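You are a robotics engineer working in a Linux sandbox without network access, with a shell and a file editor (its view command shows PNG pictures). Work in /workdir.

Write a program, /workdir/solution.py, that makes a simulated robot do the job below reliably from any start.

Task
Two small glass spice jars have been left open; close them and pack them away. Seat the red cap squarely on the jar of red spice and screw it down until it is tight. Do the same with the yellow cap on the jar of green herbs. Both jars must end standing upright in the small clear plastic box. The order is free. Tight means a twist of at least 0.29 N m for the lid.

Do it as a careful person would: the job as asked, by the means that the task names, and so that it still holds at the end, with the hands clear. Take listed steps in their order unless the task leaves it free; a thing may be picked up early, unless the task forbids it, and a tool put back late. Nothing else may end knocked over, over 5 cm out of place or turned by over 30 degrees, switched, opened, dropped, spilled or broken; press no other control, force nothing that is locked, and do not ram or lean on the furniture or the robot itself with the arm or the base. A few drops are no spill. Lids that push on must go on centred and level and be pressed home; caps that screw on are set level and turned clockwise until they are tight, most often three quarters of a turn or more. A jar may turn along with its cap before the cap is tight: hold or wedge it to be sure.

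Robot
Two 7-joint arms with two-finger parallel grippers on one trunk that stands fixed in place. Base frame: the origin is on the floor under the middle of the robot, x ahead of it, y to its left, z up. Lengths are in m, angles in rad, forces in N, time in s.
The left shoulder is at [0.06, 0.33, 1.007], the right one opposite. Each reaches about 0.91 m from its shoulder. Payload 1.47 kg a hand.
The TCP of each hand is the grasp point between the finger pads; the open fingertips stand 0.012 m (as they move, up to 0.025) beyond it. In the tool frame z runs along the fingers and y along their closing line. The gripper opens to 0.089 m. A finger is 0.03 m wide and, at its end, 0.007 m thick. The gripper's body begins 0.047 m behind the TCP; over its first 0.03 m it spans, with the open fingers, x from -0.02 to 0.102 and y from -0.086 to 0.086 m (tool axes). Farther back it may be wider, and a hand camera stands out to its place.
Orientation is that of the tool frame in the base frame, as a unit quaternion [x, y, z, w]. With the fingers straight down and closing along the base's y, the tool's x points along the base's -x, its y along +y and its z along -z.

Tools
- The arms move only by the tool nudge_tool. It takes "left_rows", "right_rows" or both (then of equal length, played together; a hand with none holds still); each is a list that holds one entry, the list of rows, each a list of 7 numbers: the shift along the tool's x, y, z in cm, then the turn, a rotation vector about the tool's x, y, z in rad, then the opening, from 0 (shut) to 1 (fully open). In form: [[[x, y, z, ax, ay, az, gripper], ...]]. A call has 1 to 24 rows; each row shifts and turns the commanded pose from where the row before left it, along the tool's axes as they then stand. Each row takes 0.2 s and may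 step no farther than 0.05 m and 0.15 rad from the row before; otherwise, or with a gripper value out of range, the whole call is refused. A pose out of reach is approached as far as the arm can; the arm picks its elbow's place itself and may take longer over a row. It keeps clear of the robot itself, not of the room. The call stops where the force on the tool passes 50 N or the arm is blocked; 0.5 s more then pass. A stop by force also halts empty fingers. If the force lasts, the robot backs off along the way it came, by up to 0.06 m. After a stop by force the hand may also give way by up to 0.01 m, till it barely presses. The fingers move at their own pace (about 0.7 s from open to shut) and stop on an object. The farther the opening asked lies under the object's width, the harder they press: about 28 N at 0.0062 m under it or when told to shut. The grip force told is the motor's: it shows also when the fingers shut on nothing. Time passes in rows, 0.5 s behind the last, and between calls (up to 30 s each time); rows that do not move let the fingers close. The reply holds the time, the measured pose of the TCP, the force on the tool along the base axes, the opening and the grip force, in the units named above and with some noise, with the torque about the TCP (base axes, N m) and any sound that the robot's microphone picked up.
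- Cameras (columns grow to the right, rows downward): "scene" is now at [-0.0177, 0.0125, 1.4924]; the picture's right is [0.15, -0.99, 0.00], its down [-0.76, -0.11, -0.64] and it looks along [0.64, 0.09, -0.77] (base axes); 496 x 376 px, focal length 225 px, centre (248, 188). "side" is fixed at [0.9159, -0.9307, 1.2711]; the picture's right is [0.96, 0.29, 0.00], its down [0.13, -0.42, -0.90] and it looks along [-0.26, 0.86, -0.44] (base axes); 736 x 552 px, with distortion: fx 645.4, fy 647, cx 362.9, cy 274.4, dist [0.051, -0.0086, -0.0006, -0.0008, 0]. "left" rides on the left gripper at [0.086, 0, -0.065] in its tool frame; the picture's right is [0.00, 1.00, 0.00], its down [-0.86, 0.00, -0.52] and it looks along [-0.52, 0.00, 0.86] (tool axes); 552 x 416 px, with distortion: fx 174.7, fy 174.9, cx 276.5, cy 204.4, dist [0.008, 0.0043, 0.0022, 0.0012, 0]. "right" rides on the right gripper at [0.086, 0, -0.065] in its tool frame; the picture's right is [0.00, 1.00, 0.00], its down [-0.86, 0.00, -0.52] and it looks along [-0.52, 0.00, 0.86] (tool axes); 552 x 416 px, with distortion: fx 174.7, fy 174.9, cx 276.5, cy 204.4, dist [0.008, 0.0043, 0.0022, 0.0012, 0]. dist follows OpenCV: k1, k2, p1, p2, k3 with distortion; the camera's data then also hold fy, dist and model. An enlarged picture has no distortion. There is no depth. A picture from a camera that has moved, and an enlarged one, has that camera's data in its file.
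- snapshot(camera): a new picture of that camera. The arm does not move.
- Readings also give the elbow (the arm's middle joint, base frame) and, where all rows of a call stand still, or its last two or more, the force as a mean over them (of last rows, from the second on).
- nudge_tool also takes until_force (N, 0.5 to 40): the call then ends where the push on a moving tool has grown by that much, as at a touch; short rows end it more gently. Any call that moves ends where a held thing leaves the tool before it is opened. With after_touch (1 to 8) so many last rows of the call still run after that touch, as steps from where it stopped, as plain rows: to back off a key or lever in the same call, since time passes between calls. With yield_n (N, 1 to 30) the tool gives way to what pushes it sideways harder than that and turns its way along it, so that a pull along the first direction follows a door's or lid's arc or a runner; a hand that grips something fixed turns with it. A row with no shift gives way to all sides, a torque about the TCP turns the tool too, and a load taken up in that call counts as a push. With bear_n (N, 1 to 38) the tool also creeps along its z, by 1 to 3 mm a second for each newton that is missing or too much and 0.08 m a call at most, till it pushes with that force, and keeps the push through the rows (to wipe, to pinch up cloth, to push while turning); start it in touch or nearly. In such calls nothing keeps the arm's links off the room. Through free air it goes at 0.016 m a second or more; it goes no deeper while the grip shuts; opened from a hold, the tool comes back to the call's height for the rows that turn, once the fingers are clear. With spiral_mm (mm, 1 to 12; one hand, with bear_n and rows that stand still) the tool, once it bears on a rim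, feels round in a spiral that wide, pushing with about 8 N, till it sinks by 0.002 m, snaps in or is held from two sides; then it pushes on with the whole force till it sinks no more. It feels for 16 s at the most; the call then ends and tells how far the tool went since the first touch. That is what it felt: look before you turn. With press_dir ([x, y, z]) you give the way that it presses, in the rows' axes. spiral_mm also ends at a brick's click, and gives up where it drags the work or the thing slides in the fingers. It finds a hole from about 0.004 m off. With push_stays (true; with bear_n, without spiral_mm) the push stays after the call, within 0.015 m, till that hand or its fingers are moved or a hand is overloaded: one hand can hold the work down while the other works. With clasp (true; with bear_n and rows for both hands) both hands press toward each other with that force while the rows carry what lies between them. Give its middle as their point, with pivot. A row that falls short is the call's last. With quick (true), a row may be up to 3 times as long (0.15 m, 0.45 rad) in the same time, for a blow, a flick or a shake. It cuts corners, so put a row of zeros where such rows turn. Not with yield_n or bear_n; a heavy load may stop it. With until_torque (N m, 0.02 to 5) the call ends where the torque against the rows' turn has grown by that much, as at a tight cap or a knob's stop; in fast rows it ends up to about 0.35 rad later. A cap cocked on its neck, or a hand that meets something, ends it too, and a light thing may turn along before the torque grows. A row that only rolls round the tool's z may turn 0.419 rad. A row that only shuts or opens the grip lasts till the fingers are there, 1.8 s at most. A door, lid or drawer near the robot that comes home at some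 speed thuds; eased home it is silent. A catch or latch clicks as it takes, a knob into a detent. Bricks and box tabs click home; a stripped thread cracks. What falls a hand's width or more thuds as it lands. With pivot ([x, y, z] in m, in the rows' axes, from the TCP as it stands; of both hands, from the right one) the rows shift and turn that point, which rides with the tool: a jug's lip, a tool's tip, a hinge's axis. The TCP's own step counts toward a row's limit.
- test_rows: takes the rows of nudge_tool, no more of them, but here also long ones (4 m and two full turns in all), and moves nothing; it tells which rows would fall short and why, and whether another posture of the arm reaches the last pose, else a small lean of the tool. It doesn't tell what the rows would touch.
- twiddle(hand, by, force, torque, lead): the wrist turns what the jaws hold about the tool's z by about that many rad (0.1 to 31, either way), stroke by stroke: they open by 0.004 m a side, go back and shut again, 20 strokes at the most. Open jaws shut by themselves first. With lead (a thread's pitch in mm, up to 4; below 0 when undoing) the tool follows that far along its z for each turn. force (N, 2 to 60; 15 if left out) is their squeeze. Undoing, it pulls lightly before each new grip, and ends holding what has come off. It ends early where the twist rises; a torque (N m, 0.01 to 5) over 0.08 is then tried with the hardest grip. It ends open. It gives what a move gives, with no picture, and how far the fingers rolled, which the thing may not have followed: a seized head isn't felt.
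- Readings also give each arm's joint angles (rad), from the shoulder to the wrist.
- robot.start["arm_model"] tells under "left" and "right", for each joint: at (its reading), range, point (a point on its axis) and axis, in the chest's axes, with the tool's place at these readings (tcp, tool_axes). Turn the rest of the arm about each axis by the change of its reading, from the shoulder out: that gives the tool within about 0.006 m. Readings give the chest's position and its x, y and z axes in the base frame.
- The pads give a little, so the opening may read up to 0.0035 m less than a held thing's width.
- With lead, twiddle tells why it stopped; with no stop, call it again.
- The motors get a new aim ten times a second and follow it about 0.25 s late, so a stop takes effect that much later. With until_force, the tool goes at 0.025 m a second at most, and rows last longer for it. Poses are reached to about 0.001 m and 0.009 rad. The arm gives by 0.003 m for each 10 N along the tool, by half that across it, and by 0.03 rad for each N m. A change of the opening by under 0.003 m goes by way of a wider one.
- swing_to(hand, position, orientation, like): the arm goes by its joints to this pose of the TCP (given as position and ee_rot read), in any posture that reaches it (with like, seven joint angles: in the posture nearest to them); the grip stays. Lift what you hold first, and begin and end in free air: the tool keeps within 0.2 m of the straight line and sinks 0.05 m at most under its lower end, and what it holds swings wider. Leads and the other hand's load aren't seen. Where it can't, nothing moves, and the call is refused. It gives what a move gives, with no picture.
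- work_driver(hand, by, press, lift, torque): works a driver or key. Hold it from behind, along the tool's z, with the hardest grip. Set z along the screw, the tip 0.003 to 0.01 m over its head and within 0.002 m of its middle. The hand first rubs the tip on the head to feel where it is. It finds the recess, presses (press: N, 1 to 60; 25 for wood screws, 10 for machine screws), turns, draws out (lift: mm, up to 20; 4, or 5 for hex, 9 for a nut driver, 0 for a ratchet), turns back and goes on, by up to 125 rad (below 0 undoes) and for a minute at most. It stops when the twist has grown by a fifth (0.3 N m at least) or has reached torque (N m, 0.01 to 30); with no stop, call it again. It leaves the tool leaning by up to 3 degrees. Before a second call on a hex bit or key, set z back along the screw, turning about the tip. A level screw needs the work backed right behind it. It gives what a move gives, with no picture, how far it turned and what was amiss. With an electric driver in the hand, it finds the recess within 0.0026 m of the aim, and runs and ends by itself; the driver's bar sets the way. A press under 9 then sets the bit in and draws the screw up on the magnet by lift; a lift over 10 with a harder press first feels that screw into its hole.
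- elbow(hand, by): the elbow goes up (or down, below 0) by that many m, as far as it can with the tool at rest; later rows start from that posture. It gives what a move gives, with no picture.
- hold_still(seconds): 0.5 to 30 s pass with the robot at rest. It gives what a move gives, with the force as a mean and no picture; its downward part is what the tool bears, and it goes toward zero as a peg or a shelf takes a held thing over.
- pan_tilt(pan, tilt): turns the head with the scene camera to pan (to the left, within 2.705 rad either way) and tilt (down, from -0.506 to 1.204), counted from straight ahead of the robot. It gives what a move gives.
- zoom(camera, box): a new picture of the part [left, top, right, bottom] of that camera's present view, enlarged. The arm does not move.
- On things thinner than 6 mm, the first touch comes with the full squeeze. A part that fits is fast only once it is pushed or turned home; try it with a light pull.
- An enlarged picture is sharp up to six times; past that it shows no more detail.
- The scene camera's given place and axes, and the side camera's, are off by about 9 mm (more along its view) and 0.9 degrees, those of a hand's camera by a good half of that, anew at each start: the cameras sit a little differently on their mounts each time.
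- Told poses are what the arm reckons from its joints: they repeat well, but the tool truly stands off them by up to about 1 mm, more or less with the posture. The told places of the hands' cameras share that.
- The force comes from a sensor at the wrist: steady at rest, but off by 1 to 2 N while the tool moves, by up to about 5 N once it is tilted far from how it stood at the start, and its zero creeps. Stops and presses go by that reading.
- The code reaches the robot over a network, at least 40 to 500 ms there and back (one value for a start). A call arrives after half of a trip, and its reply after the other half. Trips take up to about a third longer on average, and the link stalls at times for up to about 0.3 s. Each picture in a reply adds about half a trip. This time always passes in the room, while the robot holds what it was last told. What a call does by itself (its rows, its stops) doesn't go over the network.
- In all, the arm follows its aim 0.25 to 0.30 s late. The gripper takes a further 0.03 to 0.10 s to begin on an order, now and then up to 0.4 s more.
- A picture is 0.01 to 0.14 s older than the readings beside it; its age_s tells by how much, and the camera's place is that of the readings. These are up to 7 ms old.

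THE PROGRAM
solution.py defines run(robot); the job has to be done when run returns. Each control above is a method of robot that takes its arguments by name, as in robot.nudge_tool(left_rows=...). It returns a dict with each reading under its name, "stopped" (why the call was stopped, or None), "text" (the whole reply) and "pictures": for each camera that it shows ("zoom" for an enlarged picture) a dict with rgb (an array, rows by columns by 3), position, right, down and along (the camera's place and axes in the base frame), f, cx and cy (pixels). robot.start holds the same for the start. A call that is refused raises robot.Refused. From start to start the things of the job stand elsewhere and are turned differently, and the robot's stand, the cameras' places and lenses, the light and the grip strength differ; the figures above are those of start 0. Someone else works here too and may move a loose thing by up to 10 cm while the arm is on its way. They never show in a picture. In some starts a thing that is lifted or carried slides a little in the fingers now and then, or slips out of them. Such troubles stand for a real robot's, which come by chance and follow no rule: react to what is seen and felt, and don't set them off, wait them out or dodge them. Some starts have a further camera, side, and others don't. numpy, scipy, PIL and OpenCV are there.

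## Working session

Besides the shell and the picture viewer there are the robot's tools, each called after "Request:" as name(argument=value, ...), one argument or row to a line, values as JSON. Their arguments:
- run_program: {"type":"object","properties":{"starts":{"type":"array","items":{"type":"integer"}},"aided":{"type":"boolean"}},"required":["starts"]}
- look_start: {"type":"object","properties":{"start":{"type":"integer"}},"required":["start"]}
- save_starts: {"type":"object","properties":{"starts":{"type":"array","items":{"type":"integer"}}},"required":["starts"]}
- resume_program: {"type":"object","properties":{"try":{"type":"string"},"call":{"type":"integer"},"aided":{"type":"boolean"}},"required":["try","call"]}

Start 0 reads:
t: 0.0
left_position: [0.4253, 0.183, 1.0482]
left_ee_rot: [0.0, 1.0, 0.0, 0.0]
left_force: [0.0, 0.0, 0.0]
left_ft_torque: [0.0, 0.0, 0.0]
left_gripper_width: 0.0888
left_gripper_force: 0.1
left_joint angles: [1.271, -0.414, -0.735, 2.096, -0.279, 1.367, -2.506]
left_elbow: [0.0692, 0.4189, 1.291]
right_position: [0.3587, -0.1558, 1.0966]
right_ee_rot: [0.0, 1.0, 0.0, 0.0]
right_force: [0.0, 0.0, 0.0]
right_ft_torque: [0.0, 0.0, 0.0]
right_gripper_width: 0.0888
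right_gripper_force: 0.1
right_joint angles: [1.07, -0.49, -0.403, 2.089, -0.187, 1.511, -2.421]
right_elbow: [0.032, -0.424, 1.288]
chest position: [0.0, 0.0001, 1.0071]
chest axes: [[1.0, 0.0, 0.0], [0.0, 1.0, 0.0], [0.0, 0.0, 1.0]]
head pan, tilt: [0.147, 0.873]
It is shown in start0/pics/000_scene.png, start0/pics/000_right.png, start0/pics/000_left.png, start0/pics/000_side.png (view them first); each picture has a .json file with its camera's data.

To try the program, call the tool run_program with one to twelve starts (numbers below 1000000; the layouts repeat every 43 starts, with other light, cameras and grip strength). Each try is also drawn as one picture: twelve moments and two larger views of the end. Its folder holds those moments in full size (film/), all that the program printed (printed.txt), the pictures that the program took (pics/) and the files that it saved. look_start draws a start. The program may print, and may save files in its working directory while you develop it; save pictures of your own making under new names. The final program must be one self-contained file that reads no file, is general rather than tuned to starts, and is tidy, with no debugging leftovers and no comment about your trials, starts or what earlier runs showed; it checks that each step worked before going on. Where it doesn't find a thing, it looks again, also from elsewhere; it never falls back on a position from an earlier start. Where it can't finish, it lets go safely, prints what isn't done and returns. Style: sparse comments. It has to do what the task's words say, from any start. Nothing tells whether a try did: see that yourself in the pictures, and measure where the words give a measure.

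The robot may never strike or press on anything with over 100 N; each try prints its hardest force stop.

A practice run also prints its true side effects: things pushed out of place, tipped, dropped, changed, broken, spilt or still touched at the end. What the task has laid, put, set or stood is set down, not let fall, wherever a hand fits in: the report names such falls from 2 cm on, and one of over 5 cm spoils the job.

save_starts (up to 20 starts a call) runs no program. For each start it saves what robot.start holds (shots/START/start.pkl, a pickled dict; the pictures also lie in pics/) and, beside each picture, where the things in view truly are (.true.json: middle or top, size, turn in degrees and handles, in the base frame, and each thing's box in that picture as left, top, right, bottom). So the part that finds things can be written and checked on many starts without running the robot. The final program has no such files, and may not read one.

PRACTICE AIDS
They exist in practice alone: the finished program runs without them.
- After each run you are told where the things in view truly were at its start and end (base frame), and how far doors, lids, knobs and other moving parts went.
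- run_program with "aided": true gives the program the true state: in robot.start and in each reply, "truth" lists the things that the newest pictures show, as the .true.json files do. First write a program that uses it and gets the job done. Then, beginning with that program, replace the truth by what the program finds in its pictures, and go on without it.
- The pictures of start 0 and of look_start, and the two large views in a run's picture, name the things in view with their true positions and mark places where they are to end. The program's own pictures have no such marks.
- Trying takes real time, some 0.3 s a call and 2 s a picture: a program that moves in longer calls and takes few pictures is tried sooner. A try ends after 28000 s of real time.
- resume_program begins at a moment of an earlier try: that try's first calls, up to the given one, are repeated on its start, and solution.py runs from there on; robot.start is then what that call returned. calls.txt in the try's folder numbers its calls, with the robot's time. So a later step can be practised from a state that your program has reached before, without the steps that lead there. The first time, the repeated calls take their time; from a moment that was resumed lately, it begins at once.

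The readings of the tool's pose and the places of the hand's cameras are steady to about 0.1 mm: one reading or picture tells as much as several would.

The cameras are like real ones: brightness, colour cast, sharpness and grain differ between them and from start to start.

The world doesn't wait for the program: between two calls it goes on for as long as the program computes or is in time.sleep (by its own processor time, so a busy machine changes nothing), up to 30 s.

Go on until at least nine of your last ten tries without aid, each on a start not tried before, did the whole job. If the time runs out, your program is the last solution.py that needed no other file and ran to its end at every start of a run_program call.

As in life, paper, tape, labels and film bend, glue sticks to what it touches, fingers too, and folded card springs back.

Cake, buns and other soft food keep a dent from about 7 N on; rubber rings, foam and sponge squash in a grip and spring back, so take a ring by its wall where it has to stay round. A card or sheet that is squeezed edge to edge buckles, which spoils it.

```bash
cd /workdir; ls -laR . | head -50; cat start0/pics/*.json; nproc; free -g; python3 -c "import numpy, scipy, cv2, PIL, sys; print(sys.version, numpy.__version__, scipy.__version__, cv2.__version__)"
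```

```text
.:
total 16
drwxr-xr-x  4 agent agent 4096 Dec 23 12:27 .
drwxr-xr-x 22 root  root  4096 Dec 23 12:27 ..
drwxr-xr-x  2 agent agent 4096 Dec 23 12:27 pics
drwxr-xr-x  3 agent agent 4096 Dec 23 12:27 start0

./pics:
total 8
drwxr-xr-x 2 agent agent 4096 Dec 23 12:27 .
drwxr-xr-x 4 agent agent 4096 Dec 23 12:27 ..

./start0:
total 12
drwxr-xr-x 3 agent agent 4096 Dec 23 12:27 .
drwxr-xr-x 4 agent agent 4096 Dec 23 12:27 ..
drwxr-xr-x 2 agent agent 4096 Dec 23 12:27 pics

./start0/pics:
total 1368
drwxr-xr-x 2 agent agent   4096 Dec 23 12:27 .
drwxr-xr-x 3 agent agent   4096 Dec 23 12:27 ..
-rw-r--r-- 1 agent agent    272 Jan  1  1970 000_left.json
-rw-r--r-- 1 agent agent 324157 Jan  1  1970 000_left.png
-rw-r--r-- 1 agent agent    270 Jan  1  1970 000_right.json
-rw-r--r-- 1 agent agent 310737 Jan  1  1970 000_right.png
-rw-r--r-- 1 agent agent    197 Jan  1  1970 000_scene.json
-rw-r--r-- 1 agent agent 240617 Jan  1  1970 000_scene.png
-rw-r--r-- 1 agent agent    277 Jan  1  1970 000_side.json
-rw-r--r-- 1 agent agent 492028 Jan  1  1970 000_side.png
{"position": [0.339, 0.1834, 1.1124], "right": [-0.0008, 1.0, -0.0006], "down": [0.8556, 0.0009, 0.5177], "along": [0.5177, -0.0002, -0.8556], "f": 174.7, "cx": 276.5, "cy": 204.4, "fy": 174.9, "dist": [0.008, 0.0043, 0.0022, 0.0012, 0], "model": "radial", "age_s": 0.028}{"position": [0.2729, -0.1548, 1.1602], "right": [-0.0008, 1.0, -0.0004], "down": [0.8561, 0.0008, 0.5168], "along": [0.5168, 0.0, -0.8561], "f": 174.7, "cx": 276.5, "cy": 204.4, "fy": 174.9, "dist": [0.008, 0.0043, 0.0022, 0.0012, 0], "model": "radial", "age_s": 0.027}{"position": [-0.0177, 0.0125, 1.4924], "right": [0.146, -0.9893, 0.0], "down": [-0.7577, -0.1118, -0.643], "along": [0.6361, 0.0939, -0.7659], "f": 224.8, "cx": 248.0, "cy": 188.0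, "age_s": 0.022}{"position": [0.9159, -0.9307, 1.2711], "right": [0.9581, 0.2866, 0.0], "down": [0.1253, -0.4189, -0.8993], "along": [-0.2577, 0.8616, -0.4373], "f": 645.4, "cx": 362.9, "cy": 274.4, "fy": 647.0, "dist": [0.051, -0.0086, -0.0006, -0.0008, 0], "model": "radial", "age_s": 0.015}2
               total        used        free      shared  buff/cache   available
Mem:               3           0           3           0           0           3
Swap:              0           0           0
3.13.15 (main, Aug  5 2026, 12:25:43) [GCC 15.3.0] 2.3.5 1.16.1 4.12.0
```

View /workdir/start0/pics/000_scene.png

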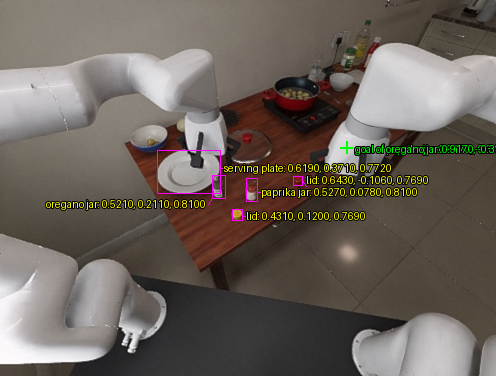

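View /workdir/start0/pics/000_side.png

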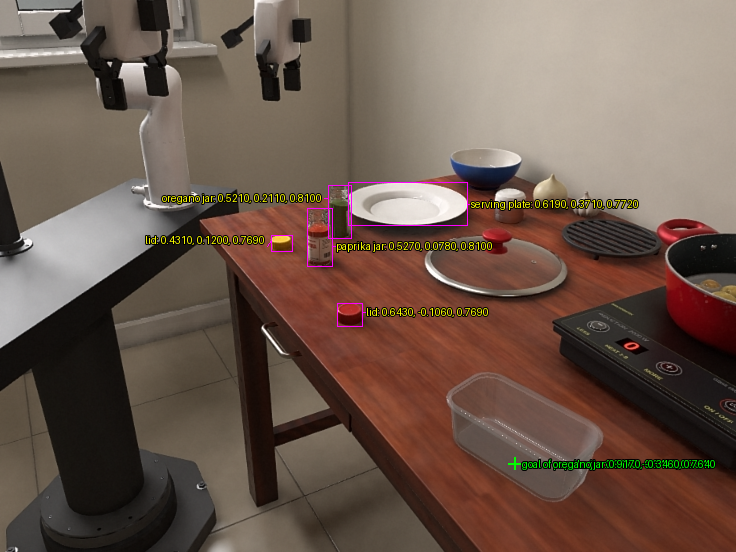

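View /workdir/start0/pics/000_left.png

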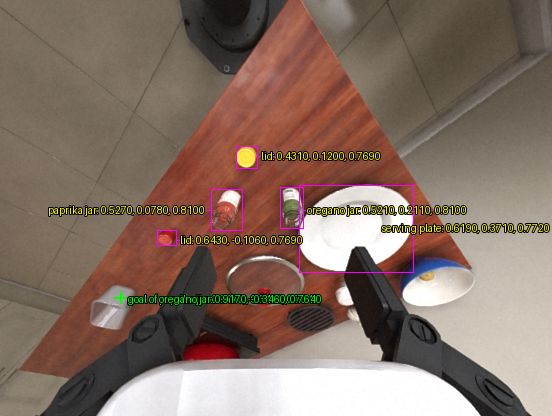

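View /workdir/start0/pics/000_right.png

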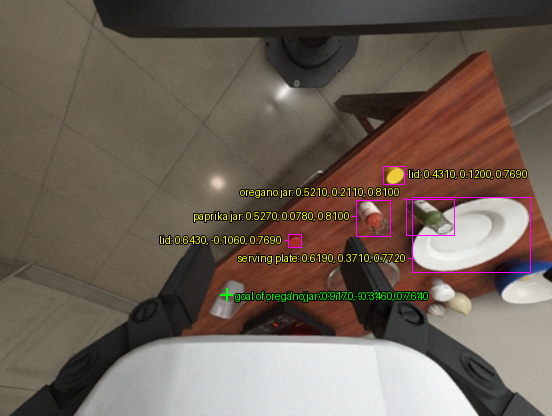

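Request:
save_starts(
  starts=[0,1,2,3,4,5,6,7,8,9,10,11,12,13,14,15,16,17,18,19],
)

```text
shots/0: start.pkl, pics/000_scene.true.json, pics/000_right.true.json, pics/000_left.true.json, pics/000_side.true.json
shots/1: start.pkl, pics/000_scene.true.json, pics/000_right.true.json, pics/000_left.true.json, pics/000_side.true.json
shots/2: start.pkl, pics/000_scene.true.json, pics/000_right.true.json, pics/000_left.true.json, pics/000_side.true.json
shots/3: start.pkl, pics/000_scene.true.json, pics/000_right.true.json, pics/000_left.true.json, pics/000_side.true.json
shots/4: start.pkl, pics/000_scene.true.json, pics/000_right.true.json, pics/000_left.true.json, pics/000_side.true.json
shots/5: start.pkl, pics/000_scene.true.json, pics/000_right.true.json, pics/000_left.true.json, pics/000_side.true.json
shots/6: start.pkl, pics/000_scene.true.json, pics/000_right.true.json, pics/000_left.true.json, pics/000_side.true.json
shots/7: start.pkl, pics/000_scene.true.json, pics/000_right.true.json, pics/000_left.true.json, pics/000_side.true.json
shots/8: start.pkl, pics/000_scene.true.json, pics/000_right.true.json, pics/000_left.true.json, pics/000_side.true.json
shots/9: start.pkl, pics/000_scene.true.json, pics/000_right.true.json, pics/000_left.true.json, pics/000_side.true.json
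shots/10: start.pkl, pics/000_scene.true.json, pics/000_right.true.json, pics/000_left.true.json, pics/000_side.true.json
shots/11: start.pkl, pics/000_scene.true.json, pics/000_right.true.json, pics/000_left.true.json, pics/000_side.true.json
shots/12: start.pkl, pics/000_scene.true.json, pics/000_right.true.json, pics/000_left.true.json, pics/000_side.true.json
shots/13: start.pkl, pics/000_scene.true.json, pics/000_right.true.json, pics/000_left.true.json, pics/000_side.true.json
shots/14: start.pkl, pics/000_scene.true.json, pics/000_right.true.json, pics/000_left.true.json, pics/000_side.true.json
shots/15: start.pkl, pics/000_scene.true.json, pics/000_right.true.json, pics/000_left.true.json, pics/000_side.true.json
shots/16: start.pkl, pics/000_scene.true.json, pics/000_right.true.json, pics/000_left.true.json, pics/000_side.true.json
shots/17: start.pkl, pics/000_scene.true.json, pics/000_right.true.json, pics/000_left.true.json, pics/000_side.true.json
shots/18: start.pkl, pics/000_scene.true.json, pics/000_right.true.json, pics/000_left.true.json, pics/000_side.true.json
shots/19: start.pkl, pics/000_scene.true.json, pics/000_right.true.json, pics/000_left.true.json, pics/000_side.true.json
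```

```bash
cd /workdir; ls shots/0 shots/0/pics; for f in shots/0/pics/*.true.json; do echo $f; cat $f; echo; done; python3 -c "
import pickle
s=pickle.load(open('shots/0/start.pkl','rb'))
for k,v in s.items():
    if k=='pictures':
        for c,p in v.items(): print(c,{a:(b.shape if a=='rgb' else b) for a,b in p.items()})
    else: print(k,repr(v))
"
```

```text
shots/0:
pics
start.pkl

shots/0/pics:
000_left.json
000_left.png
000_left.true.json
000_right.json
000_right.png
000_right.true.json
000_scene.json
000_scene.png
000_scene.true.json
000_side.json
000_side.png
000_side.true.json
shots/0/pics/000_left.true.json
{"time_s": 0.0, "things": [{"name": "paprika jar", "centre": [0.527, 0.078, 0.81], "size": [0.043, 0.043, 0.1], "yaw": -32.0, "tilt": 0, "foot_top_z": [0.76, 0.86], "box": [211, 189, 242, 230]}, {"name": "oregano jar", "centre": [0.521, 0.211, 0.81], "size": [0.043, 0.043, 0.1], "yaw": -173.0, "tilt": 0, "foot_top_z": [0.76, 0.86], "box": [280, 187, 303, 228]}, {"name": "food box", "top": [0.917, -0.346, 0.764], "size": [0.13, 0.058], "yaw": -30.0}, {"name": "lid", "centre": [0.431, 0.12, 0.769], "size": [0.039, 0.039, 0.018], "yaw": -45.0, "tilt": 0, "foot_top_z": [0.76, 0.778], "box": [236, 146, 257, 168]}, {"name": "serving plate", "centre": [0.619, 0.371, 0.772], "size": [0.27, 0.266, 0.025], "yaw": -45.0, "tilt": 0, "foot_top_z": [0.76, 0.785], "box": [299, 185, 413, 272]}, {"name": "lid", "centre": [0.643, -0.106, 0.769], "size": [0.039, 0.039, 0.018], "yaw": -45.0, "tilt": 0, "foot_top_z": [0.76, 0.778], "box": [157, 230, 176, 245]}]}
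shots/0/pics/000_right.true.json
{"time_s": 0.0, "things": [{"name": "paprika jar", "centre": [0.527, 0.078, 0.81], "size": [0.043, 0.043, 0.1], "yaw": -32.0, "tilt": 0, "foot_top_z": [0.76, 0.86], "box": [356, 200, 390, 236]}, {"name": "oregano jar", "centre": [0.521, 0.211, 0.81], "size": [0.043, 0.043, 0.1], "yaw": -173.0, "tilt": 0, "foot_top_z": [0.76, 0.86], "box": [406, 199, 454, 235]}, {"name": "food box", "top": [0.917, -0.346, 0.764], "size": [0.13, 0.058], "yaw": -30.0}, {"name": "lid", "centre": [0.431, 0.12, 0.769], "size": [0.039, 0.039, 0.018], "yaw": -45.0, "tilt": 0, "foot_top_z": [0.76, 0.778], "box": [383, 166, 404, 184]}, {"name": "serving plate", "centre": [0.619, 0.371, 0.772], "size": [0.27, 0.266, 0.025], "yaw": -45.0, "tilt": 0, "foot_top_z": [0.76, 0.785], "box": [412, 197, 530, 272]}, {"name": "lid", "centre": [0.643, -0.106, 0.769], "size": [0.039, 0.039, 0.018], "yaw": -45.0, "tilt": 0, "foot_top_z": [0.76, 0.778], "box": [288, 234, 301, 247]}]}
shots/0/pics/000_scene.true.json
{"time_s": 0.0, "things": [{"name": "paprika jar", "centre": [0.527, 0.078, 0.81], "size": [0.043, 0.043, 0.1], "yaw": -32.0, "tilt": 0, "foot_top_z": [0.76, 0.86], "box": [246, 178, 257, 201]}, {"name": "oregano jar", "centre": [0.521, 0.211, 0.81], "size": [0.043, 0.043, 0.1], "yaw": -173.0, "tilt": 0, "foot_top_z": [0.76, 0.86], "box": [212, 175, 225, 198]}, {"name": "food box", "top": [0.917, -0.346, 0.764], "size": [0.13, 0.058], "yaw": -30.0}, {"name": "lid", "centre": [0.431, 0.12, 0.769], "size": [0.039, 0.039, 0.018], "yaw": -45.0, "tilt": 0, "foot_top_z": [0.76, 0.778], "box": [232, 209, 242, 220]}, {"name": "serving plate", "centre": [0.619, 0.371, 0.772], "size": [0.27, 0.266, 0.025], "yaw": -45.0, "tilt": 0, "foot_top_z": [0.76, 0.785], "box": [157, 150, 220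, 193]}, {"name": "lid", "centre": [0.643, -0.106, 0.769], "size": [0.039, 0.039, 0.018], "yaw": -45.0, "tilt": 0, "foot_top_z": [0.76, 0.778], "box": [293, 176, 302, 185]}]}
shots/0/pics/000_side.true.json
{"time_s": 0.0, "things": [{"name": "paprika jar", "centre": [0.527, 0.078, 0.81], "size": [0.043, 0.043, 0.1], "yaw": -32.0, "tilt": 0, "foot_top_z": [0.76, 0.86], "box": [307, 208, 332, 266]}, {"name": "oregano jar", "centre": [0.521, 0.211, 0.81], "size": [0.043, 0.043, 0.1], "yaw": -173.0, "tilt": 0, "foot_top_z": [0.76, 0.86], "box": [328, 185, 351, 238]}, {"name": "food box", "top": [0.917, -0.346, 0.764], "size": [0.13, 0.058], "yaw": -30.0}, {"name": "lid", "centre": [0.431, 0.12, 0.769], "size": [0.039, 0.039, 0.018], "yaw": -45.0, "tilt": 0, "foot_top_z": [0.76, 0.778], "box": [271, 235, 292, 251]}, {"name": "serving plate", "centre": [0.619, 0.371, 0.772], "size": [0.27, 0.266, 0.025], "yaw": -45.0, "tilt": 0, "foot_top_z": [0.76, 0.785], "box": [348, 182, 467, 225]}, {"name": "lid", "centre": [0.643, -0.106, 0.769], "size": [0.039, 0.039, 0.018], "yaw": -45.0, "tilt": 0, "foot_top_z": [0.76, 0.778], "box": [337, 303, 362, 326]}]}
stopped None
text 't: 0.0\nleft_position: [0.4253, 0.183, 1.0482]\nleft_ee_rot: [0.0, 1.0, 0.0, 0.0]\nleft_force: [0.0, 0.0, 0.0]\nleft_ft_torque: [0.0, 0.0, 0.0]\nleft_gripper_width: 0.0888\nleft_gripper_force: 0.1\nleft_joint angles: [1.271, -0.414, -0.735, 2.096, -0.279, 1.367, -2.506]\nleft_elbow: [0.0692, 0.4189, 1.291]\nright_position: [0.3587, -0.1558, 1.0966]\nright_ee_rot: [0.0, 1.0, 0.0, 0.0]\nright_force: [0.0, 0.0, 0.0]\nright_ft_torque: [0.0, 0.0, 0.0]\nright_gripper_width: 0.0888\nright_gripper_force: 0.1\nright_joint angles: [1.07, -0.49, -0.403, 2.089, -0.187, 1.511, -2.421]\nright_elbow: [0.032, -0.424, 1.288]\nchest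 position: [0.0, 0.0001, 1.0071]\nchest axes: [[1.0, 0.0, 0.0], [0.0, 1.0, 0.0], [0.0, 0.0, 1.0]]\nhead pan, tilt: [0.147, 0.873]'
t 0.0
left_position [0.4253, 0.183, 1.0482]
left_ee_rot [0.0, 1.0, 0.0, 0.0]
left_force [0.0, 0.0, 0.0]
left_ft_torque [0.0, 0.0, 0.0]
left_gripper_width 0.0888
left_gripper_force 0.1
left_joint angles [1.271, -0.414, -0.735, 2.096, -0.279, 1.367, -2.506]
left_elbow [0.0692, 0.4189, 1.291]
right_position [0.3587, -0.1558, 1.0966]
right_ee_rot [0.0, 1.0, 0.0, 0.0]
right_force [0.0, 0.0, 0.0]
right_ft_torque [0.0, 0.0, 0.0]
right_gripper_width 0.0888
right_gripper_force 0.1
right_joint angles [1.07, -0.49, -0.403, 2.089, -0.187, 1.511, -2.421]
right_elbow [0.032, -0.424, 1.288]
chest position [0.0, 0.0001, 1.0071]
chest axes [[1.0, 0.0, 0.0], [0.0, 1.0, 0.0], [0.0, 0.0, 1.0]]
head pan, tilt [0.147, 0.873]
scene {'position': array([-0.0177,  0.0125,  1.4924]), 'right': array([ 0.146 , -0.9893,  0.    ]), 'down': array([-0.7577, -0.1118, -0.643 ]), 'along': array([ 0.6361,  0.0939, -0.7659]), 'f': 224.8, 'cx': 248.0, 'cy': 188.0, 'age_s': 0.022, 'rgb': (376, 496, 3)}
right {'position': array([ 0.2729, -0.1548,  1.1602]), 'right': array([-8.e-04,  1.e+00, -4.e-04]), 'down': array([8.561e-01, 8.000e-04, 5.168e-01]), 'along': array([ 0.5168,  0.    , -0.8561]), 'f': 174.7, 'cx': 276.5, 'cy': 204.4, 'fy': 174.9, 'dist': array([0.008 , 0.0043, 0.0022, 0.0012, 0.    ]), 'model': 'radial', 'age_s': 0.027, 'rgb': (416, 552, 3)}
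left {'position': array([0.339 , 0.1834, 1.1124]), 'right': array([-8.e-04,  1.e+00, -6.e-04]), 'down': array([0.8556, 0.0009, 0.5177]), 'along': array([ 5.177e-01, -2.000e-04, -8.556e-01]), 'f': 174.7, 'cx': 276.5, 'cy': 204.4, 'fy': 174.9, 'dist': array([0.008 , 0.0043, 0.0022, 0.0012, 0.    ]), 'model': 'radial', 'age_s': 0.028, 'rgb': (416, 552, 3)}
side {'position': array([ 0.9159, -0.9307,  1.2711]), 'right': array([0.9581, 0.2866, 0.    ]), 'down': array([ 0.1253, -0.4189, -0.8993]), 'along': array([-0.2577,  0.8616, -0.4373]), 'f': 645.4, 'cx': 362.9, 'cy': 274.4, 'fy': 647.0, 'dist': array([ 0.051 , -0.0086, -0.0006, -0.0008,  0.    ]), 'model': 'radial', 'age_s': 0.015, 'rgb': (552, 736, 3)}
arm_model {'left': {'at': [1.2699, -0.41364, -0.73548, 2.09614, -0.27925, 1.36729, -2.50594], 'range': [[-3.05433, 3.05433], [-2.02458, 2.05949], [-3.05433, 3.05433], [-0.05236, 3.15905], [-3.05433, 3.05433], [-1.65806, 3.10669], [-3.05433, 3.05433]], 'point': [[0.06, 0.33, 0.0], [0.06, 0.33, 0.0], [0.0251, 0.4425, 0.2683], [0.0693, 0.4189, 0.2839], [0.364, 0.228, 0.2879], [0.364, 0.228, 0.2879], [0.4253, 0.1829, 0.191]], 'axis': [[0.0, 0.0, -1.0], [0.9551, 0.2964, 0.0], [0.1191, -0.3839, -0.9157], [0.526, 0.8066, -0.2697], [-0.7883, 0.5814, 0.2014], [0.5936, 0.8047, 0.0003], [-0.0006, 0.0001, 1.0]], 'slides': [False, False, False, False, False, False, False], 'tcp': [0.4253, 0.1829, 0.0412], 'tool_axes': [[-1.0, -0.0001, -0.0006], [-0.0001, 1.0, -0.0001], [0.0006, -0.0001, -1.0]]}, 'right': {'at': [1.06936, -0.49114, -0.40317, 2.08951, -0.18623, 1.51076, -2.4213], 'range': [[-3.05433, 3.05433], [-2.02458, 2.05949], [-3.05433, 3.05433], [-0.05236, 3.15905], [-3.05433, 3.05433], [-1.65806, 3.10669], [-3.05433, 3.05433]], 'point': [[0.06, -0.33, 0.0], [0.06, -0.33, 0.0], [-0.0064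, -0.4512, 0.2584], [0.0321, -0.4237, 0.2811], [0.3019, -0.2058, 0.3365], [0.3019, -0.2058, 0.3365], [0.3589, -0.1557, 0.2395]], 'axis': [[0.0, 0.0, 1.0], [-0.8769, 0.4807, 0.0], [-0.2267, -0.4136, 0.8818], [-0.6403, 0.7455, 0.1851], [0.7498, 0.6589, -0.0603], [-0.6601, 0.7512, 0.0002], [-0.0004, -0.0001, -1.0]], 'slides': [False, False, False, False, False, False, False], 'tcp': [0.3588, -0.1557, 0.0897], 'tool_axes': [[-1.0, -0.0006, 0.0004], [-0.0006, 1.0, -0.0001], [-0.0004, -0.0001, -1.0]]}}
```

Request:
save_starts(
  starts=[20,21,22,23,24,25,26,27,28,29,30,31,32,33,34,35,36,37,38,39],
)

```text
shots/20: start.pkl, pics/000_scene.true.json, pics/000_right.true.json, pics/000_left.true.json, pics/000_side.true.json
shots/21: start.pkl, pics/000_scene.true.json, pics/000_right.true.json, pics/000_left.true.json, pics/000_side.true.json
shots/22: start.pkl, pics/000_scene.true.json, pics/000_right.true.json, pics/000_left.true.json, pics/000_side.true.json
shots/23: start.pkl, pics/000_scene.true.json, pics/000_right.true.json, pics/000_left.true.json, pics/000_side.true.json
shots/24: start.pkl, pics/000_scene.true.json, pics/000_right.true.json, pics/000_left.true.json, pics/000_side.true.json
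shots/25: start.pkl, pics/000_scene.true.json, pics/000_right.true.json, pics/000_left.true.json, pics/000_side.true.json
shots/26: start.pkl, pics/000_scene.true.json, pics/000_right.true.json, pics/000_left.true.json, pics/000_side.true.json
shots/27: start.pkl, pics/000_scene.true.json, pics/000_right.true.json, pics/000_left.true.json, pics/000_side.true.json
shots/28: start.pkl, pics/000_scene.true.json, pics/000_right.true.json, pics/000_left.true.json, pics/000_side.true.json
shots/29: start.pkl, pics/000_scene.true.json, pics/000_right.true.json, pics/000_left.true.json, pics/000_side.true.json
shots/30: start.pkl, pics/000_scene.true.json, pics/000_right.true.json, pics/000_left.true.json, pics/000_side.true.json
shots/31: start.pkl, pics/000_scene.true.json, pics/000_right.true.json, pics/000_left.true.json, pics/000_side.true.json
shots/32: start.pkl, pics/000_scene.true.json, pics/000_right.true.json, pics/000_left.true.json, pics/000_side.true.json
shots/33: start.pkl, pics/000_scene.true.json, pics/000_right.true.json, pics/000_left.true.json, pics/000_side.true.json
shots/34: start.pkl, pics/000_scene.true.json, pics/000_right.true.json, pics/000_left.true.json, pics/000_side.true.json
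shots/35: start.pkl, pics/000_scene.true.json, pics/000_right.true.json, pics/000_left.true.json, pics/000_side.true.json
shots/36: start.pkl, pics/000_scene.true.json, pics/000_right.true.json, pics/000_left.true.json, pics/000_side.true.json
shots/37: start.pkl, pics/000_scene.true.json, pics/000_right.true.json, pics/000_left.true.json, pics/000_side.true.json
shots/38: start.pkl, pics/000_scene.true.json, pics/000_right.true.json, pics/000_left.true.json, pics/000_side.true.json
shots/39: start.pkl, pics/000_scene.true.json, pics/000_right.true.json, pics/000_left.true.json, pics/000_side.true.json
```

Request:
save_starts(
  starts=[40,41,42,43,44,45,46,47,48,49,50,51,52],
)

```text
shots/40: start.pkl, pics/000_scene.true.json, pics/000_right.true.json, pics/000_left.true.json, pics/000_side.true.json
shots/41: start.pkl, pics/000_scene.true.json, pics/000_right.true.json, pics/000_left.true.json, pics/000_side.true.json
shots/42: start.pkl, pics/000_scene.true.json, pics/000_right.true.json, pics/000_left.true.json, pics/000_side.true.json
shots/43: start.pkl, pics/000_scene.true.json, pics/000_right.true.json, pics/000_left.true.json, pics/000_side.true.json
shots/44: start.pkl, pics/000_scene.true.json, pics/000_right.true.json, pics/000_left.true.json, pics/000_side.true.json
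shots/45: start.pkl, pics/000_scene.true.json, pics/000_right.true.json, pics/000_left.true.json, pics/000_side.true.json
shots/46: start.pkl, pics/000_scene.true.json, pics/000_right.true.json, pics/000_left.true.json, pics/000_side.true.json
shots/47: start.pkl, pics/000_scene.true.json, pics/000_right.true.json, pics/000_left.true.json, pics/000_side.true.json
shots/48: start.pkl, pics/000_scene.true.json, pics/000_right.true.json, pics/000_left.true.json, pics/000_side.true.json
shots/49: start.pkl, pics/000_scene.true.json, pics/000_right.true.json, pics/000_left.true.json, pics/000_side.true.json
shots/50: start.pkl, pics/000_scene.true.json, pics/000_right.true.json, pics/000_left.true.json, pics/000_side.true.json
shots/51: start.pkl, pics/000_scene.true.json, pics/000_right.true.json, pics/000_left.true.json, pics/000_side.true.json
shots/52: start.pkl, pics/000_scene.true.json, pics/000_right.true.json, pics/000_left.true.json, pics/000_side.true.json
```

```bash
cd /workdir; cat > tab.py <<'E'
import pickle,json,glob
import numpy as np
for i in range(53):
    s=pickle.load(open(f'shots/{i}/start.pkl','rb'))
    th={}
    for f in glob.glob(f'shots/{i}/pics/*.true.json'):
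        for t in json.load(open(f))['things']:
            p=t.get('centre',t.get('top'))
            th[(t['name'],tuple(p))]=t
    o=f"{i:2d} "
    for (n,p),t in sorted(th.items()):
        o+=f"{n[:4]}({p[0]:.2f},{p[1]:.2f},{p[2]:.3f}"+(f",{t['yaw']:.0f} {t['size']}" if n=='food box' else '')+") "
    print(o, list(s['pictures']).__len__(), np.round(s['left_position'],2),np.round(s['right_position'],2),s['chest position'][2],s['head pan, tilt'])
E
python3 tab.py; cat shots/*/pics/*.true.json | grep -o '"name": "[a-z ]*", "[a-z]*": \[[^]]*\], "size": \[[^]]*\]' | sed 's/"centre.*"size"//; s/"top.*"size"//' | sort | uniq -c
```

```text
 0 food(0.92,-0.35,0.764,-30 [0.13, 0.058]) lid(0.43,0.12,0.769) lid(0.64,-0.11,0.769) oreg(0.52,0.21,0.810) papr(0.53,0.08,0.810) serv(0.62,0.37,0.772)  4 [0.43 0.18 1.05] [ 0.36 -0.16  1.1 ] 1.0071 [0.147, 0.873]
 1 food(0.34,-0.70,0.764,99 [0.13, 0.058]) food(0.34,-0.70,0.790,99 [0.162, 0.09, 0.061]) glas(0.65,-0.44,0.796) left(0.45,-0.35,0.661) less(0.56,-0.75,0.822) lid(0.33,-0.48,0.769) lid(0.34,-0.17,0.769) oreg(0.37,-0.34,0.810) papr(0.30,-0.41,0.810) serv(0.65,-0.12,0.772)  4 [ 0.46 -0.07  1.  ] [ 0.39 -0.51  1.06] 1.007 [-0.565, 0.885]
 2 food(0.44,-0.82,0.764,96 [0.13, 0.058]) food(0.44,-0.82,0.790,96 [0.162, 0.09, 0.061]) glas(0.69,-0.44,0.796) left(0.50,-0.35,0.661) less(0.61,-0.75,0.822) lid(0.38,-0.48,0.769) lid(0.39,-0.17,0.769) oreg(0.43,-0.28,0.810) papr(0.31,-0.32,0.810) serv(0.70,-0.12,0.772)  4 [ 0.46 -0.01  1.09] [ 0.4  -0.5   1.04] 1.0071 [-0.742, 0.869]
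 3 food(0.76,-0.21,0.764,59 [0.13, 0.058]) food(0.76,-0.21,0.790,59 [0.162, 0.09, 0.061]) left(0.60,0.11,0.661) lid(0.40,0.16,0.769) lid(0.61,-0.07,0.769) oreg(0.62,0.05,0.810) papr(0.67,-0.03,0.810) serv(0.58,0.41,0.772)  4 [0.43 0.17 1.05] [ 0.42 -0.19  1.03] 1.007 [-0.009, 0.712]
 4 food(0.87,-0.27,0.764,130 [0.13, 0.058]) lid(0.43,0.12,0.769) lid(0.64,-0.11,0.769) oreg(0.51,-0.03,0.810) papr(0.64,-0.03,0.810)  4 [0.37 0.14 1.08] [ 0.48 -0.34  0.99] 1.007 [-0.351, 0.92]
 5 food(0.45,-0.75,0.764,42 [0.13, 0.058]) food(0.45,-0.75,0.790,42 [0.162, 0.09, 0.061]) left(0.50,-0.35,0.661) less(0.61,-0.75,0.822) lid(0.38,-0.48,0.769) lid(0.39,-0.17,0.769) oreg(0.37,-0.24,0.810) papr(0.35,-0.34,0.810) serv(0.70,-0.12,0.772)  4 [ 0.45 -0.09  1.  ] [ 0.38 -0.5   1.1 ] 1.007 [-0.908, 0.93]
 6 food(0.73,-0.15,0.764,143 [0.13, 0.058]) food(0.73,-0.15,0.790,143 [0.162, 0.09, 0.061]) glas(0.80,0.18,0.796) left(0.60,0.11,0.661) lid(0.40,0.16,0.769) lid(0.61,-0.07,0.769) oreg(0.46,0.12,0.810) papr(0.53,-0.00,0.810) serv(0.58,0.41,0.772)  4 [0.43 0.18 1.  ] [ 0.44 -0.21  1.07] 1.007 [-0.091, 0.784]
 7 food(0.78,-0.22,0.764,-90 [0.13, 0.058]) left(0.60,0.11,0.661) lid(0.40,0.16,0.769) lid(0.61,-0.07,0.769) oreg(0.46,0.05,0.810) papr(0.62,0.04,0.810) serv(0.58,0.41,0.772)  4 [0.43 0.16 1.05] [ 0.42 -0.19  1.07] 1.007 [0.086, 0.712]
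 8 food(0.80,-0.29,0.764,126 [0.13, 0.058]) lid(0.43,0.12,0.769) lid(0.64,-0.11,0.769) oreg(0.51,-0.03,0.810) papr(0.57,-0.09,0.810)  4 [0.38 0.09 1.06] [ 0.41 -0.29  1.04] 1.007 [-0.073, 0.984]
 9 food(0.89,-0.31,0.764,37 [0.13, 0.058]) lid(0.50,0.12,0.769) oreg(0.56,0.18,0.810) papr(0.56,0.03,0.810) serv(0.69,0.37,0.772)  4 [0.43 0.17 1.04] [ 0.37 -0.13  1.08] 1.007 [-0.218, 0.831]
10 food(0.81,-0.24,0.764,-136 [0.13, 0.058]) left(0.67,0.10,0.661) lid(0.47,0.16,0.769) lid(0.68,-0.07,0.769) oreg(0.51,0.10,0.810) papr(0.61,0.10,0.810) serv(0.65,0.41,0.772)  4 [0.42 0.19 1.02] [ 0.36 -0.16  1.1 ] 1.0068 [-0.073, 0.806]
11 food(0.82,-0.29,0.764,71 [0.13, 0.058]) lid(0.43,0.12,0.769) lid(0.64,-0.11,0.769) oreg(0.54,-0.04,0.810) papr(0.62,0.01,0.810) serv(0.62,0.37,0.772)  4 [0.42 0.19 1.07] [ 0.4  -0.23  1.1 ] 1.0074 [-0.11, 0.998]
12 food(0.82,-0.13,0.764,139 [0.13, 0.058]) lid(0.43,0.19,0.769) lid(0.64,-0.04,0.769) oreg(0.37,0.15,0.810) papr(0.49,0.03,0.810) serv(0.62,0.44,0.772)  4 [0.4  0.23 1.05] [ 0.37 -0.12  1.08] 1.007 [-0.218, 0.768]
13 dial(0.80,0.43,0.808) food(0.71,-0.20,0.764,18 [0.13, 0.058]) food(0.71,-0.20,0.790,18 [0.162, 0.09, 0.061]) glas(0.80,0.18,0.796) left(0.60,0.11,0.661) lid(0.40,0.16,0.769) lid(0.61,-0.07,0.769) oreg(0.38,0.07,0.810) papr(0.63,0.05,0.810) serv(0.58,0.41,0.772)  4 [0.47 0.21 1.  ] [ 0.42 -0.19  1.03] 1.0067 [0.19, 0.881]
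14 food(0.76,-0.23,0.764,-166 [0.13, 0.058]) food(0.76,-0.23,0.790,-166 [0.162, 0.09, 0.061]) glas(0.80,0.18,0.796) left(0.60,0.11,0.661) lid(0.40,0.16,0.769) lid(0.61,-0.07,0.769) oreg(0.56,0.06,0.810) papr(0.52,-0.08,0.810) serv(0.58,0.41,0.772)  4 [0.44 0.13 1.05] [ 0.5  -0.23  0.99] 1.0071 [-0.368, 0.716]
15 food(0.88,-0.30,0.764,-11 [0.13, 0.058]) lid(0.47,0.09,0.769) lid(0.68,-0.14,0.769) oreg(0.52,-0.01,0.810) papr(0.72,-0.08,0.810)  4 [0.38 0.11 1.07] [ 0.45 -0.29  0.99] 1.0072 [-0.058, 0.735]
16 food(0.81,-0.33,0.764,55 [0.13, 0.058]) lid(0.40,0.09,0.769) lid(0.61,-0.14,0.769) oreg(0.39,0.17,0.810) papr(0.56,0.04,0.810) serv(0.58,0.34,0.772)  4 [0.37 0.13 1.1 ] [ 0.44 -0.15  1.04] 1.007 [-0.061, 0.948]
17 food(0.84,-0.23,0.764,32 [0.13, 0.058]) lid(0.43,0.19,0.769) lid(0.64,-0.04,0.769) oreg(0.51,0.04,0.810) papr(0.71,-0.00,0.810)  4 [0.36 0.14 1.09] [ 0.42 -0.18  1.07] 1.0071 [-0.248, 0.688]
18 food(0.38,-0.75,0.764,-139 [0.13, 0.058]) food(0.38,-0.75,0.790,-139 [0.162, 0.09, 0.061]) glas(0.65,-0.44,0.796) left(0.45,-0.35,0.661) less(0.56,-0.75,0.822) lid(0.33,-0.48,0.769) lid(0.34,-0.17,0.769) oreg(0.27,-0.26,0.810) papr(0.39,-0.37,0.810) serv(0.65,-0.12,0.772)  4 [ 0.46 -0.01  1.08] [ 0.36 -0.52  1.05] 1.007 [-0.606, 1.031]
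19 food(0.79,-0.27,0.764,-148 [0.13, 0.058]) left(0.64,0.07,0.661) lid(0.43,0.12,0.769) lid(0.64,-0.11,0.769) oreg(0.46,0.04,0.810) papr(0.65,0.03,0.810) serv(0.62,0.37,0.772)  4 [0.43 0.18 1.02] [ 0.43 -0.18  1.06] 1.0071 [-0.126, 0.761]
20 food(0.37,-0.78,0.764,93 [0.13, 0.058]) food(0.37,-0.78,0.790,93 [0.162, 0.09, 0.061]) glas(0.65,-0.44,0.796) left(0.45,-0.35,0.661) less(0.56,-0.75,0.822) lid(0.33,-0.48,0.769) lid(0.34,-0.17,0.769) oreg(0.28,-0.30,0.810) papr(0.29,-0.37,0.810) serv(0.65,-0.12,0.772)  4 [ 0.46 -0.06  1.  ] [ 0.33 -0.51  1.05] 1.007 [-0.874, 1.011]
21 food(0.90,-0.28,0.764,8 [0.13, 0.058]) lid(0.43,0.12,0.769) lid(0.64,-0.11,0.769) oreg(0.49,0.06,0.810) papr(0.53,-0.04,0.810)  4 [0.37 0.11 1.1 ] [ 0.42 -0.19  1.01] 1.0071 [0.066, 0.831]
22 food(0.42,-0.82,0.764,49 [0.13, 0.058]) food(0.42,-0.82,0.790,49 [0.162, 0.09, 0.061]) glas(0.69,-0.54,0.796) left(0.50,-0.45,0.661) lid(0.38,-0.58,0.769) lid(0.39,-0.27,0.769) oreg(0.43,-0.16,0.810) papr(0.38,-0.39,0.810) serv(0.70,-0.23,0.772)  4 [ 0.46 -0.01  0.99] [ 0.44 -0.47  1.  ] 1.007 [-0.538, 0.803]
23 food(0.79,-0.28,0.764,-116 [0.13, 0.058]) left(0.64,0.07,0.661) lid(0.43,0.12,0.769) lid(0.64,-0.11,0.769) oreg(0.58,0.06,0.810) papr(0.64,-0.19,0.810) serv(0.62,0.37,0.772)  4 [0.44 0.13 1.03] [ 0.37 -0.27  1.1 ] 1.0071 [0.195, 1.026]
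24 food(0.82,-0.21,0.764,-68 [0.13, 0.058]) lid(0.40,0.16,0.769) lid(0.61,-0.07,0.769) oreg(0.46,0.10,0.810) papr(0.56,0.09,0.810) serv(0.58,0.41,0.772)  4 [0.41 0.22 1.1 ] [ 0.45 -0.11  1.06] 1.0072 [0.038, 0.723]
25 baby(0.63,-0.42,0.841) baby(0.64,-0.34,0.839) baby(0.64,-0.38,0.837) baby(0.65,-0.45,0.838) baby(0.66,-0.41,0.839) baby(0.67,-0.36,0.842) baby(0.68,-0.32,0.838) baby(0.71,-0.32,0.838) baby(0.71,-0.35,0.840) food(0.30,-0.36,0.764,70 [0.13, 0.058]) hob (0.51,-0.49,0.822) less(0.52,-0.30,0.822) more(0.51,-0.41,0.822) oreg(0.34,0.17,0.810) papr(0.35,-0.06,0.810) two-(0.70,-0.40,0.862)  4 [0.45 0.11 1.05] [ 0.48 -0.32  1.05] 1.0071 [0.021, 1.084]
26 food(0.84,-0.21,0.764,144 [0.13, 0.058]) left(0.60,0.11,0.661) lid(0.40,0.16,0.769) lid(0.61,-0.07,0.769) oreg(0.35,0.11,0.810) papr(0.51,0.01,0.810) serv(0.58,0.41,0.772)  4 [0.43 0.17 1.06] [ 0.41 -0.21  1.04] 1.0069 [-0.072, 0.969]
27 food(0.61,-0.32,0.764,-159 [0.13, 0.058]) food(0.61,-0.32,0.790,-159 [0.162, 0.09, 0.061]) less(0.77,-0.25,0.822) lid(0.53,0.02,0.769) lid(0.54,0.33,0.769) more(0.76,-0.36,0.822) oreg(0.53,0.18,0.810) papr(0.47,-0.07,0.810)  4 [0.43 0.17 1.06] [ 0.44 -0.15  1.  ] 1.007 [-0.162, 0.705]
28 food(0.83,-0.21,0.764,64 [0.13, 0.058]) lid(0.43,0.19,0.769) lid(0.64,-0.04,0.769) oreg(0.57,0.18,0.810) papr(0.60,0.10,0.810) serv(0.62,0.44,0.772)  4 [0.38 0.26 1.06] [ 0.38 -0.1   1.07] 1.007 [0.122, 0.665]
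29 food(0.75,-0.28,0.764,103 [0.13, 0.058]) food(0.75,-0.28,0.790,103 [0.162, 0.09, 0.061]) left(0.64,0.00,0.661) lid(0.43,0.05,0.769) lid(0.64,-0.18,0.769) oreg(0.49,-0.01,0.810) papr(0.61,-0.02,0.810) serv(0.62,0.30,0.772)  4 [0.47 0.18 1.02] [ 0.45 -0.23  1.01] 1.0071 [-0.326, 0.794]
30 food(0.84,-0.22,0.764,-21 [0.13, 0.058]) left(0.64,0.07,0.661) lid(0.43,0.12,0.769) lid(0.64,-0.11,0.769) oreg(0.46,0.03,0.810) papr(0.54,-0.08,0.810) serv(0.62,0.37,0.772)  4 [0.45 0.12 1.05] [ 0.43 -0.18  1.03] 1.0071 [0.155, 0.981]
31 food(0.79,-0.26,0.764,-114 [0.13, 0.058]) food(0.79,-0.26,0.790,-114 [0.162, 0.09, 0.061]) left(0.64,0.07,0.661) lid(0.43,0.12,0.769) lid(0.64,-0.11,0.769) oreg(0.55,0.07,0.810) papr(0.52,-0.03,0.810) serv(0.62,0.37,0.772)  4 [0.45 0.13 1.04] [ 0.44 -0.16  1.  ] 1.0069 [0.119, 0.75]
32 food(0.83,-0.28,0.764,-91 [0.13, 0.058]) left(0.67,0.04,0.661) lid(0.47,0.09,0.769) lid(0.68,-0.14,0.769) oreg(0.42,0.04,0.810) papr(0.57,-0.04,0.810) serv(0.65,0.34,0.772)  4 [0.45 0.12 1.  ] [ 0.39 -0.24  1.05] 1.0072 [-0.461, 0.721]
33 food(0.94,-0.28,0.764,-15 [0.13, 0.058]) lid(0.43,0.12,0.769) lid(0.64,-0.11,0.769) oreg(0.51,0.06,0.810) papr(0.73,-0.09,0.810)  4 [0.36 0.14 1.09] [ 0.41 -0.22  1.07] 1.007 [0.024, 0.698]
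34 food(0.74,-0.21,0.764,-41 [0.13, 0.058]) food(0.74,-0.21,0.790,-41 [0.162, 0.09, 0.061]) glas(0.84,0.14,0.796) left(0.64,0.07,0.661) lid(0.43,0.12,0.769) lid(0.64,-0.11,0.769) oreg(0.50,0.04,0.810) papr(0.59,-0.00,0.810) serv(0.62,0.37,0.772)  4 [0.45 0.11 1.01] [ 0.41 -0.22  1.07] 1.0067 [-0.161, 0.899]
35 food(0.89,-0.29,0.764,-31 [0.13, 0.058]) left(0.67,0.11,0.661) lid(0.47,0.16,0.769) lid(0.68,-0.07,0.769) oreg(0.54,0.19,0.810) papr(0.62,0.04,0.810) serv(0.65,0.41,0.772)  4 [0.43 0.18 1.02] [ 0.37 -0.11  1.09] 1.0069 [-0.115, 0.661]
36 food(0.81,-0.31,0.764,-66 [0.13, 0.058]) food(0.81,-0.31,0.790,-66 [0.162, 0.09, 0.061]) lid(0.47,0.09,0.769) lid(0.68,-0.14,0.769) oreg(0.57,-0.10,0.810) papr(0.74,-0.06,0.810) serv(0.65,0.34,0.772)  4 [0.45 0.12 1.04] [ 0.46 -0.29  1.03] 1.0068 [-0.379, 0.979]
37 food(0.80,-0.29,0.764,68 [0.13, 0.058]) lid(0.43,0.12,0.769) lid(0.64,-0.11,0.769) oreg(0.57,0.08,0.810) papr(0.55,-0.07,0.810)  4 [0.37 0.13 1.07] [ 0.45 -0.27  1.1 ] 1.0068 [-0.332, 0.859]
38 food(0.86,-0.23,0.764,-149 [0.13, 0.058]) lid(0.43,0.19,0.769) lid(0.64,-0.04,0.769) oreg(0.55,0.13,0.810) papr(0.53,0.05,0.810) serv(0.62,0.44,0.772)  4 [0.4  0.23 1.06] [ 0.44 -0.14  1.03] 1.0069 [0.223, 0.768]
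39 food(0.91,-0.36,0.764,98 [0.13, 0.058]) left(0.67,0.04,0.661) lid(0.47,0.09,0.769) lid(0.68,-0.14,0.769) oreg(0.55,-0.11,0.810) papr(0.62,-0.08,0.810) serv(0.65,0.34,0.772)  4 [0.44 0.14 0.99] [ 0.42 -0.33  1.05] 1.007 [-0.119, 0.754]
40 food(0.72,-0.18,0.764,77 [0.13, 0.058]) lid(0.40,0.16,0.769) lid(0.61,-0.07,0.769) oreg(0.45,0.24,0.810) papr(0.56,0.05,0.810) serv(0.58,0.41,0.772)  4 [0.4  0.24 1.06] [ 0.39 -0.07  1.08] 1.0069 [-0.127, 0.92]
41 food(0.77,-0.28,0.764,45 [0.13, 0.058]) lid(0.40,0.09,0.769) lid(0.61,-0.14,0.769) oreg(0.40,0.01,0.810) papr(0.59,-0.02,0.810) serv(0.58,0.34,0.772)  4 [0.37 0.11 1.08] [ 0.42 -0.2   1.09] 1.007 [-0.012, 0.799]
42 food(0.80,-0.37,0.764,176 [0.13, 0.058]) glas(0.80,0.11,0.796) left(0.60,0.04,0.661) lid(0.40,0.09,0.769) lid(0.61,-0.14,0.769) oreg(0.42,0.15,0.810) papr(0.56,-0.08,0.810) serv(0.58,0.34,0.772)  4 [0.45 0.12 1.01] [ 0.41 -0.22  1.09] 1.0071 [-0.283, 0.84]
43 food(0.92,-0.34,0.764,-30 [0.13, 0.058]) lid(0.43,0.12,0.769) lid(0.64,-0.11,0.769) oreg(0.52,0.21,0.810) papr(0.53,0.08,0.810)  4 [0.38 0.11 1.07] [ 0.42 -0.18  1.07] 1.007 [0.054, 0.799]
44 food(0.34,-0.70,0.764,99 [0.13, 0.058]) food(0.34,-0.70,0.790,99 [0.162, 0.09, 0.061]) glas(0.65,-0.44,0.796) left(0.45,-0.35,0.661) less(0.56,-0.75,0.822) lid(0.33,-0.48,0.769) lid(0.34,-0.17,0.769) oreg(0.37,-0.34,0.810) papr(0.30,-0.41,0.810) serv(0.65,-0.12,0.772)  4 [ 0.46 -0.    1.03] [ 0.44 -0.46  1.06] 1.007 [-0.56, 1.087]
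45 food(0.44,-0.82,0.764,96 [0.13, 0.058]) glas(0.69,-0.44,0.796) left(0.50,-0.35,0.661) less(0.61,-0.75,0.822) lid(0.38,-0.48,0.769) lid(0.39,-0.17,0.769) oreg(0.43,-0.28,0.810) papr(0.31,-0.32,0.810) serv(0.70,-0.12,0.772)  4 [ 0.45 -0.09  0.99] [ 0.39 -0.48  1.09] 1.0071 [-0.904, 0.902]
46 food(0.76,-0.21,0.764,59 [0.13, 0.058]) food(0.76,-0.21,0.790,59 [0.162, 0.09, 0.061]) glas(0.80,0.18,0.796) left(0.60,0.11,0.661) lid(0.40,0.16,0.769) lid(0.61,-0.07,0.769) oreg(0.62,0.05,0.810) papr(0.67,-0.03,0.810) serv(0.58,0.41,0.772)  4 [0.44 0.14 1.02] [ 0.46 -0.23  1.06] 1.0072 [0.017, 0.997]
47 food(0.87,-0.27,0.764,130 [0.13, 0.058]) lid(0.43,0.12,0.769) lid(0.64,-0.11,0.769) oreg(0.51,-0.03,0.810) papr(0.64,-0.03,0.810)  4 [0.38 0.08 1.07] [ 0.41 -0.22  1.08] 1.0068 [0.126, 0.794]
48 food(0.45,-0.75,0.764,42 [0.13, 0.058]) food(0.45,-0.75,0.790,42 [0.162, 0.09, 0.061]) glas(0.69,-0.44,0.796) lid(0.38,-0.48,0.769) lid(0.39,-0.17,0.769) oreg(0.37,-0.24,0.810) papr(0.35,-0.34,0.810) serv(0.70,-0.12,0.772)  4 [ 0.46 -0.07  1.04] [ 0.39 -0.48  1.1 ] 1.0071 [-0.853, 0.86]
49 dial(0.80,0.43,0.808) food(0.73,-0.15,0.764,143 [0.13, 0.058]) glas(0.80,0.18,0.796) kitc(0.80,0.43,0.777) left(0.60,0.10,0.661) lid(0.40,0.16,0.769) lid(0.61,-0.07,0.769) oreg(0.46,0.12,0.810) papr(0.53,-0.00,0.810) serv(0.58,0.41,0.772)  4 [0.48 0.27 0.99] [ 0.37 -0.14  1.09] 1.0069 [0.054, 1.047]
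50 food(0.78,-0.22,0.764,-90 [0.13, 0.058]) food(0.78,-0.22,0.790,-90 [0.162, 0.09, 0.061]) left(0.60,0.11,0.661) lid(0.40,0.16,0.769) lid(0.61,-0.07,0.769) oreg(0.46,0.05,0.810) papr(0.62,0.04,0.810) serv(0.58,0.41,0.772)  4 [0.42 0.19 1.05] [ 0.42 -0.18  1.01] 1.007 [0.119, 0.99]
51 food(0.80,-0.29,0.764,126 [0.13, 0.058]) lid(0.43,0.12,0.769) lid(0.64,-0.11,0.769) oreg(0.51,-0.03,0.810) papr(0.57,-0.09,0.810)  4 [0.38 0.11 1.08] [ 0.39 -0.25  1.06] 1.0068 [-0.23, 0.979]
52 food(0.89,-0.31,0.764,37 [0.13, 0.058]) lid(0.50,0.12,0.769) lid(0.71,-0.11,0.769) oreg(0.56,0.18,0.810) papr(0.56,0.03,0.810) serv(0.69,0.37,0.772)  4 [0.44 0.13 1.04] [ 0.37 -0.13  1.09] 1.007 [0.08, 0.799]
      4 "name": "baby potato", : [0.028, 0.025, 0.022]
      4 "name": "baby potato", : [0.031, 0.028, 0.024]
      4 "name": "baby potato", : [0.031, 0.028, 0.025]
      4 "name": "baby potato", : [0.033, 0.031, 0.027]
      4 "name": "baby potato", : [0.033, 0.032, 0.028]
      4 "name": "baby potato", : [0.037, 0.032, 0.029]
      4 "name": "baby potato", : [0.038, 0.029, 0.025]
      4 "name": "baby potato", : [0.04, 0.036, 0.032]
      4 "name": "baby potato", : [0.042, 0.033, 0.03]
    212 "name": "food box", : [0.13, 0.058]
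     76 "name": "food box", : [0.162, 0.09, 0.061]
     60 "name": "glass pan lid", : [0.251, 0.251, 0.072]
      4 "name": "kitchen timer", : [0.062, 0.062, 0.034]
    412 "name": "lid", : [0.039, 0.039, 0.018]
    212 "name": "oregano jar", : [0.043, 0.043, 0.1]
    212 "name": "paprika jar", : [0.043, 0.043, 0.1]
    164 "name": "serving plate", : [0.27, 0.266, 0.025]
```

```bash
cd /workdir; mkdir -p v; cat > mont.py <<'E'
import pickle,sys,cv2
import numpy as np
def load(i): return pickle.load(open(f'shots/{i}/start.pkl','rb'))
def mont(ims,n,out):
    h=max(i.shape[0] for i in ims); w=max(i.shape[1] for i in ims)
    R=(len(ims)+n-1)//n
    M=np.zeros((R*h,n*w,3),np.uint8)
    for k,i in enumerate(ims): M[k//n*h:k//n*h+i.shape[0],k%n*w:k%n*w+i.shape[1]]=i
    cv2.imwrite(out,M[...,::-1])
if __name__=='__main__':
    cam=sys.argv[1]; ids=[int(a) for a in sys.argv[4:]]
    ims=[]
    for i in ids:
        im=load(i)['pictures'][cam]['rgb'].copy()
        cv2.putText(im,str(i),(5,20),0,0.7,(0,255,0),2); ims.append(im)
    mont(ims,int(sys.argv[2]),sys.argv[3])
E
python3 mont.py scene 3 v/a.png 1 2 3 9 13 22 25 27 33; python3 mont.py side 2 v/b.png 1 13 25 27
```

```text
(no output)
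```

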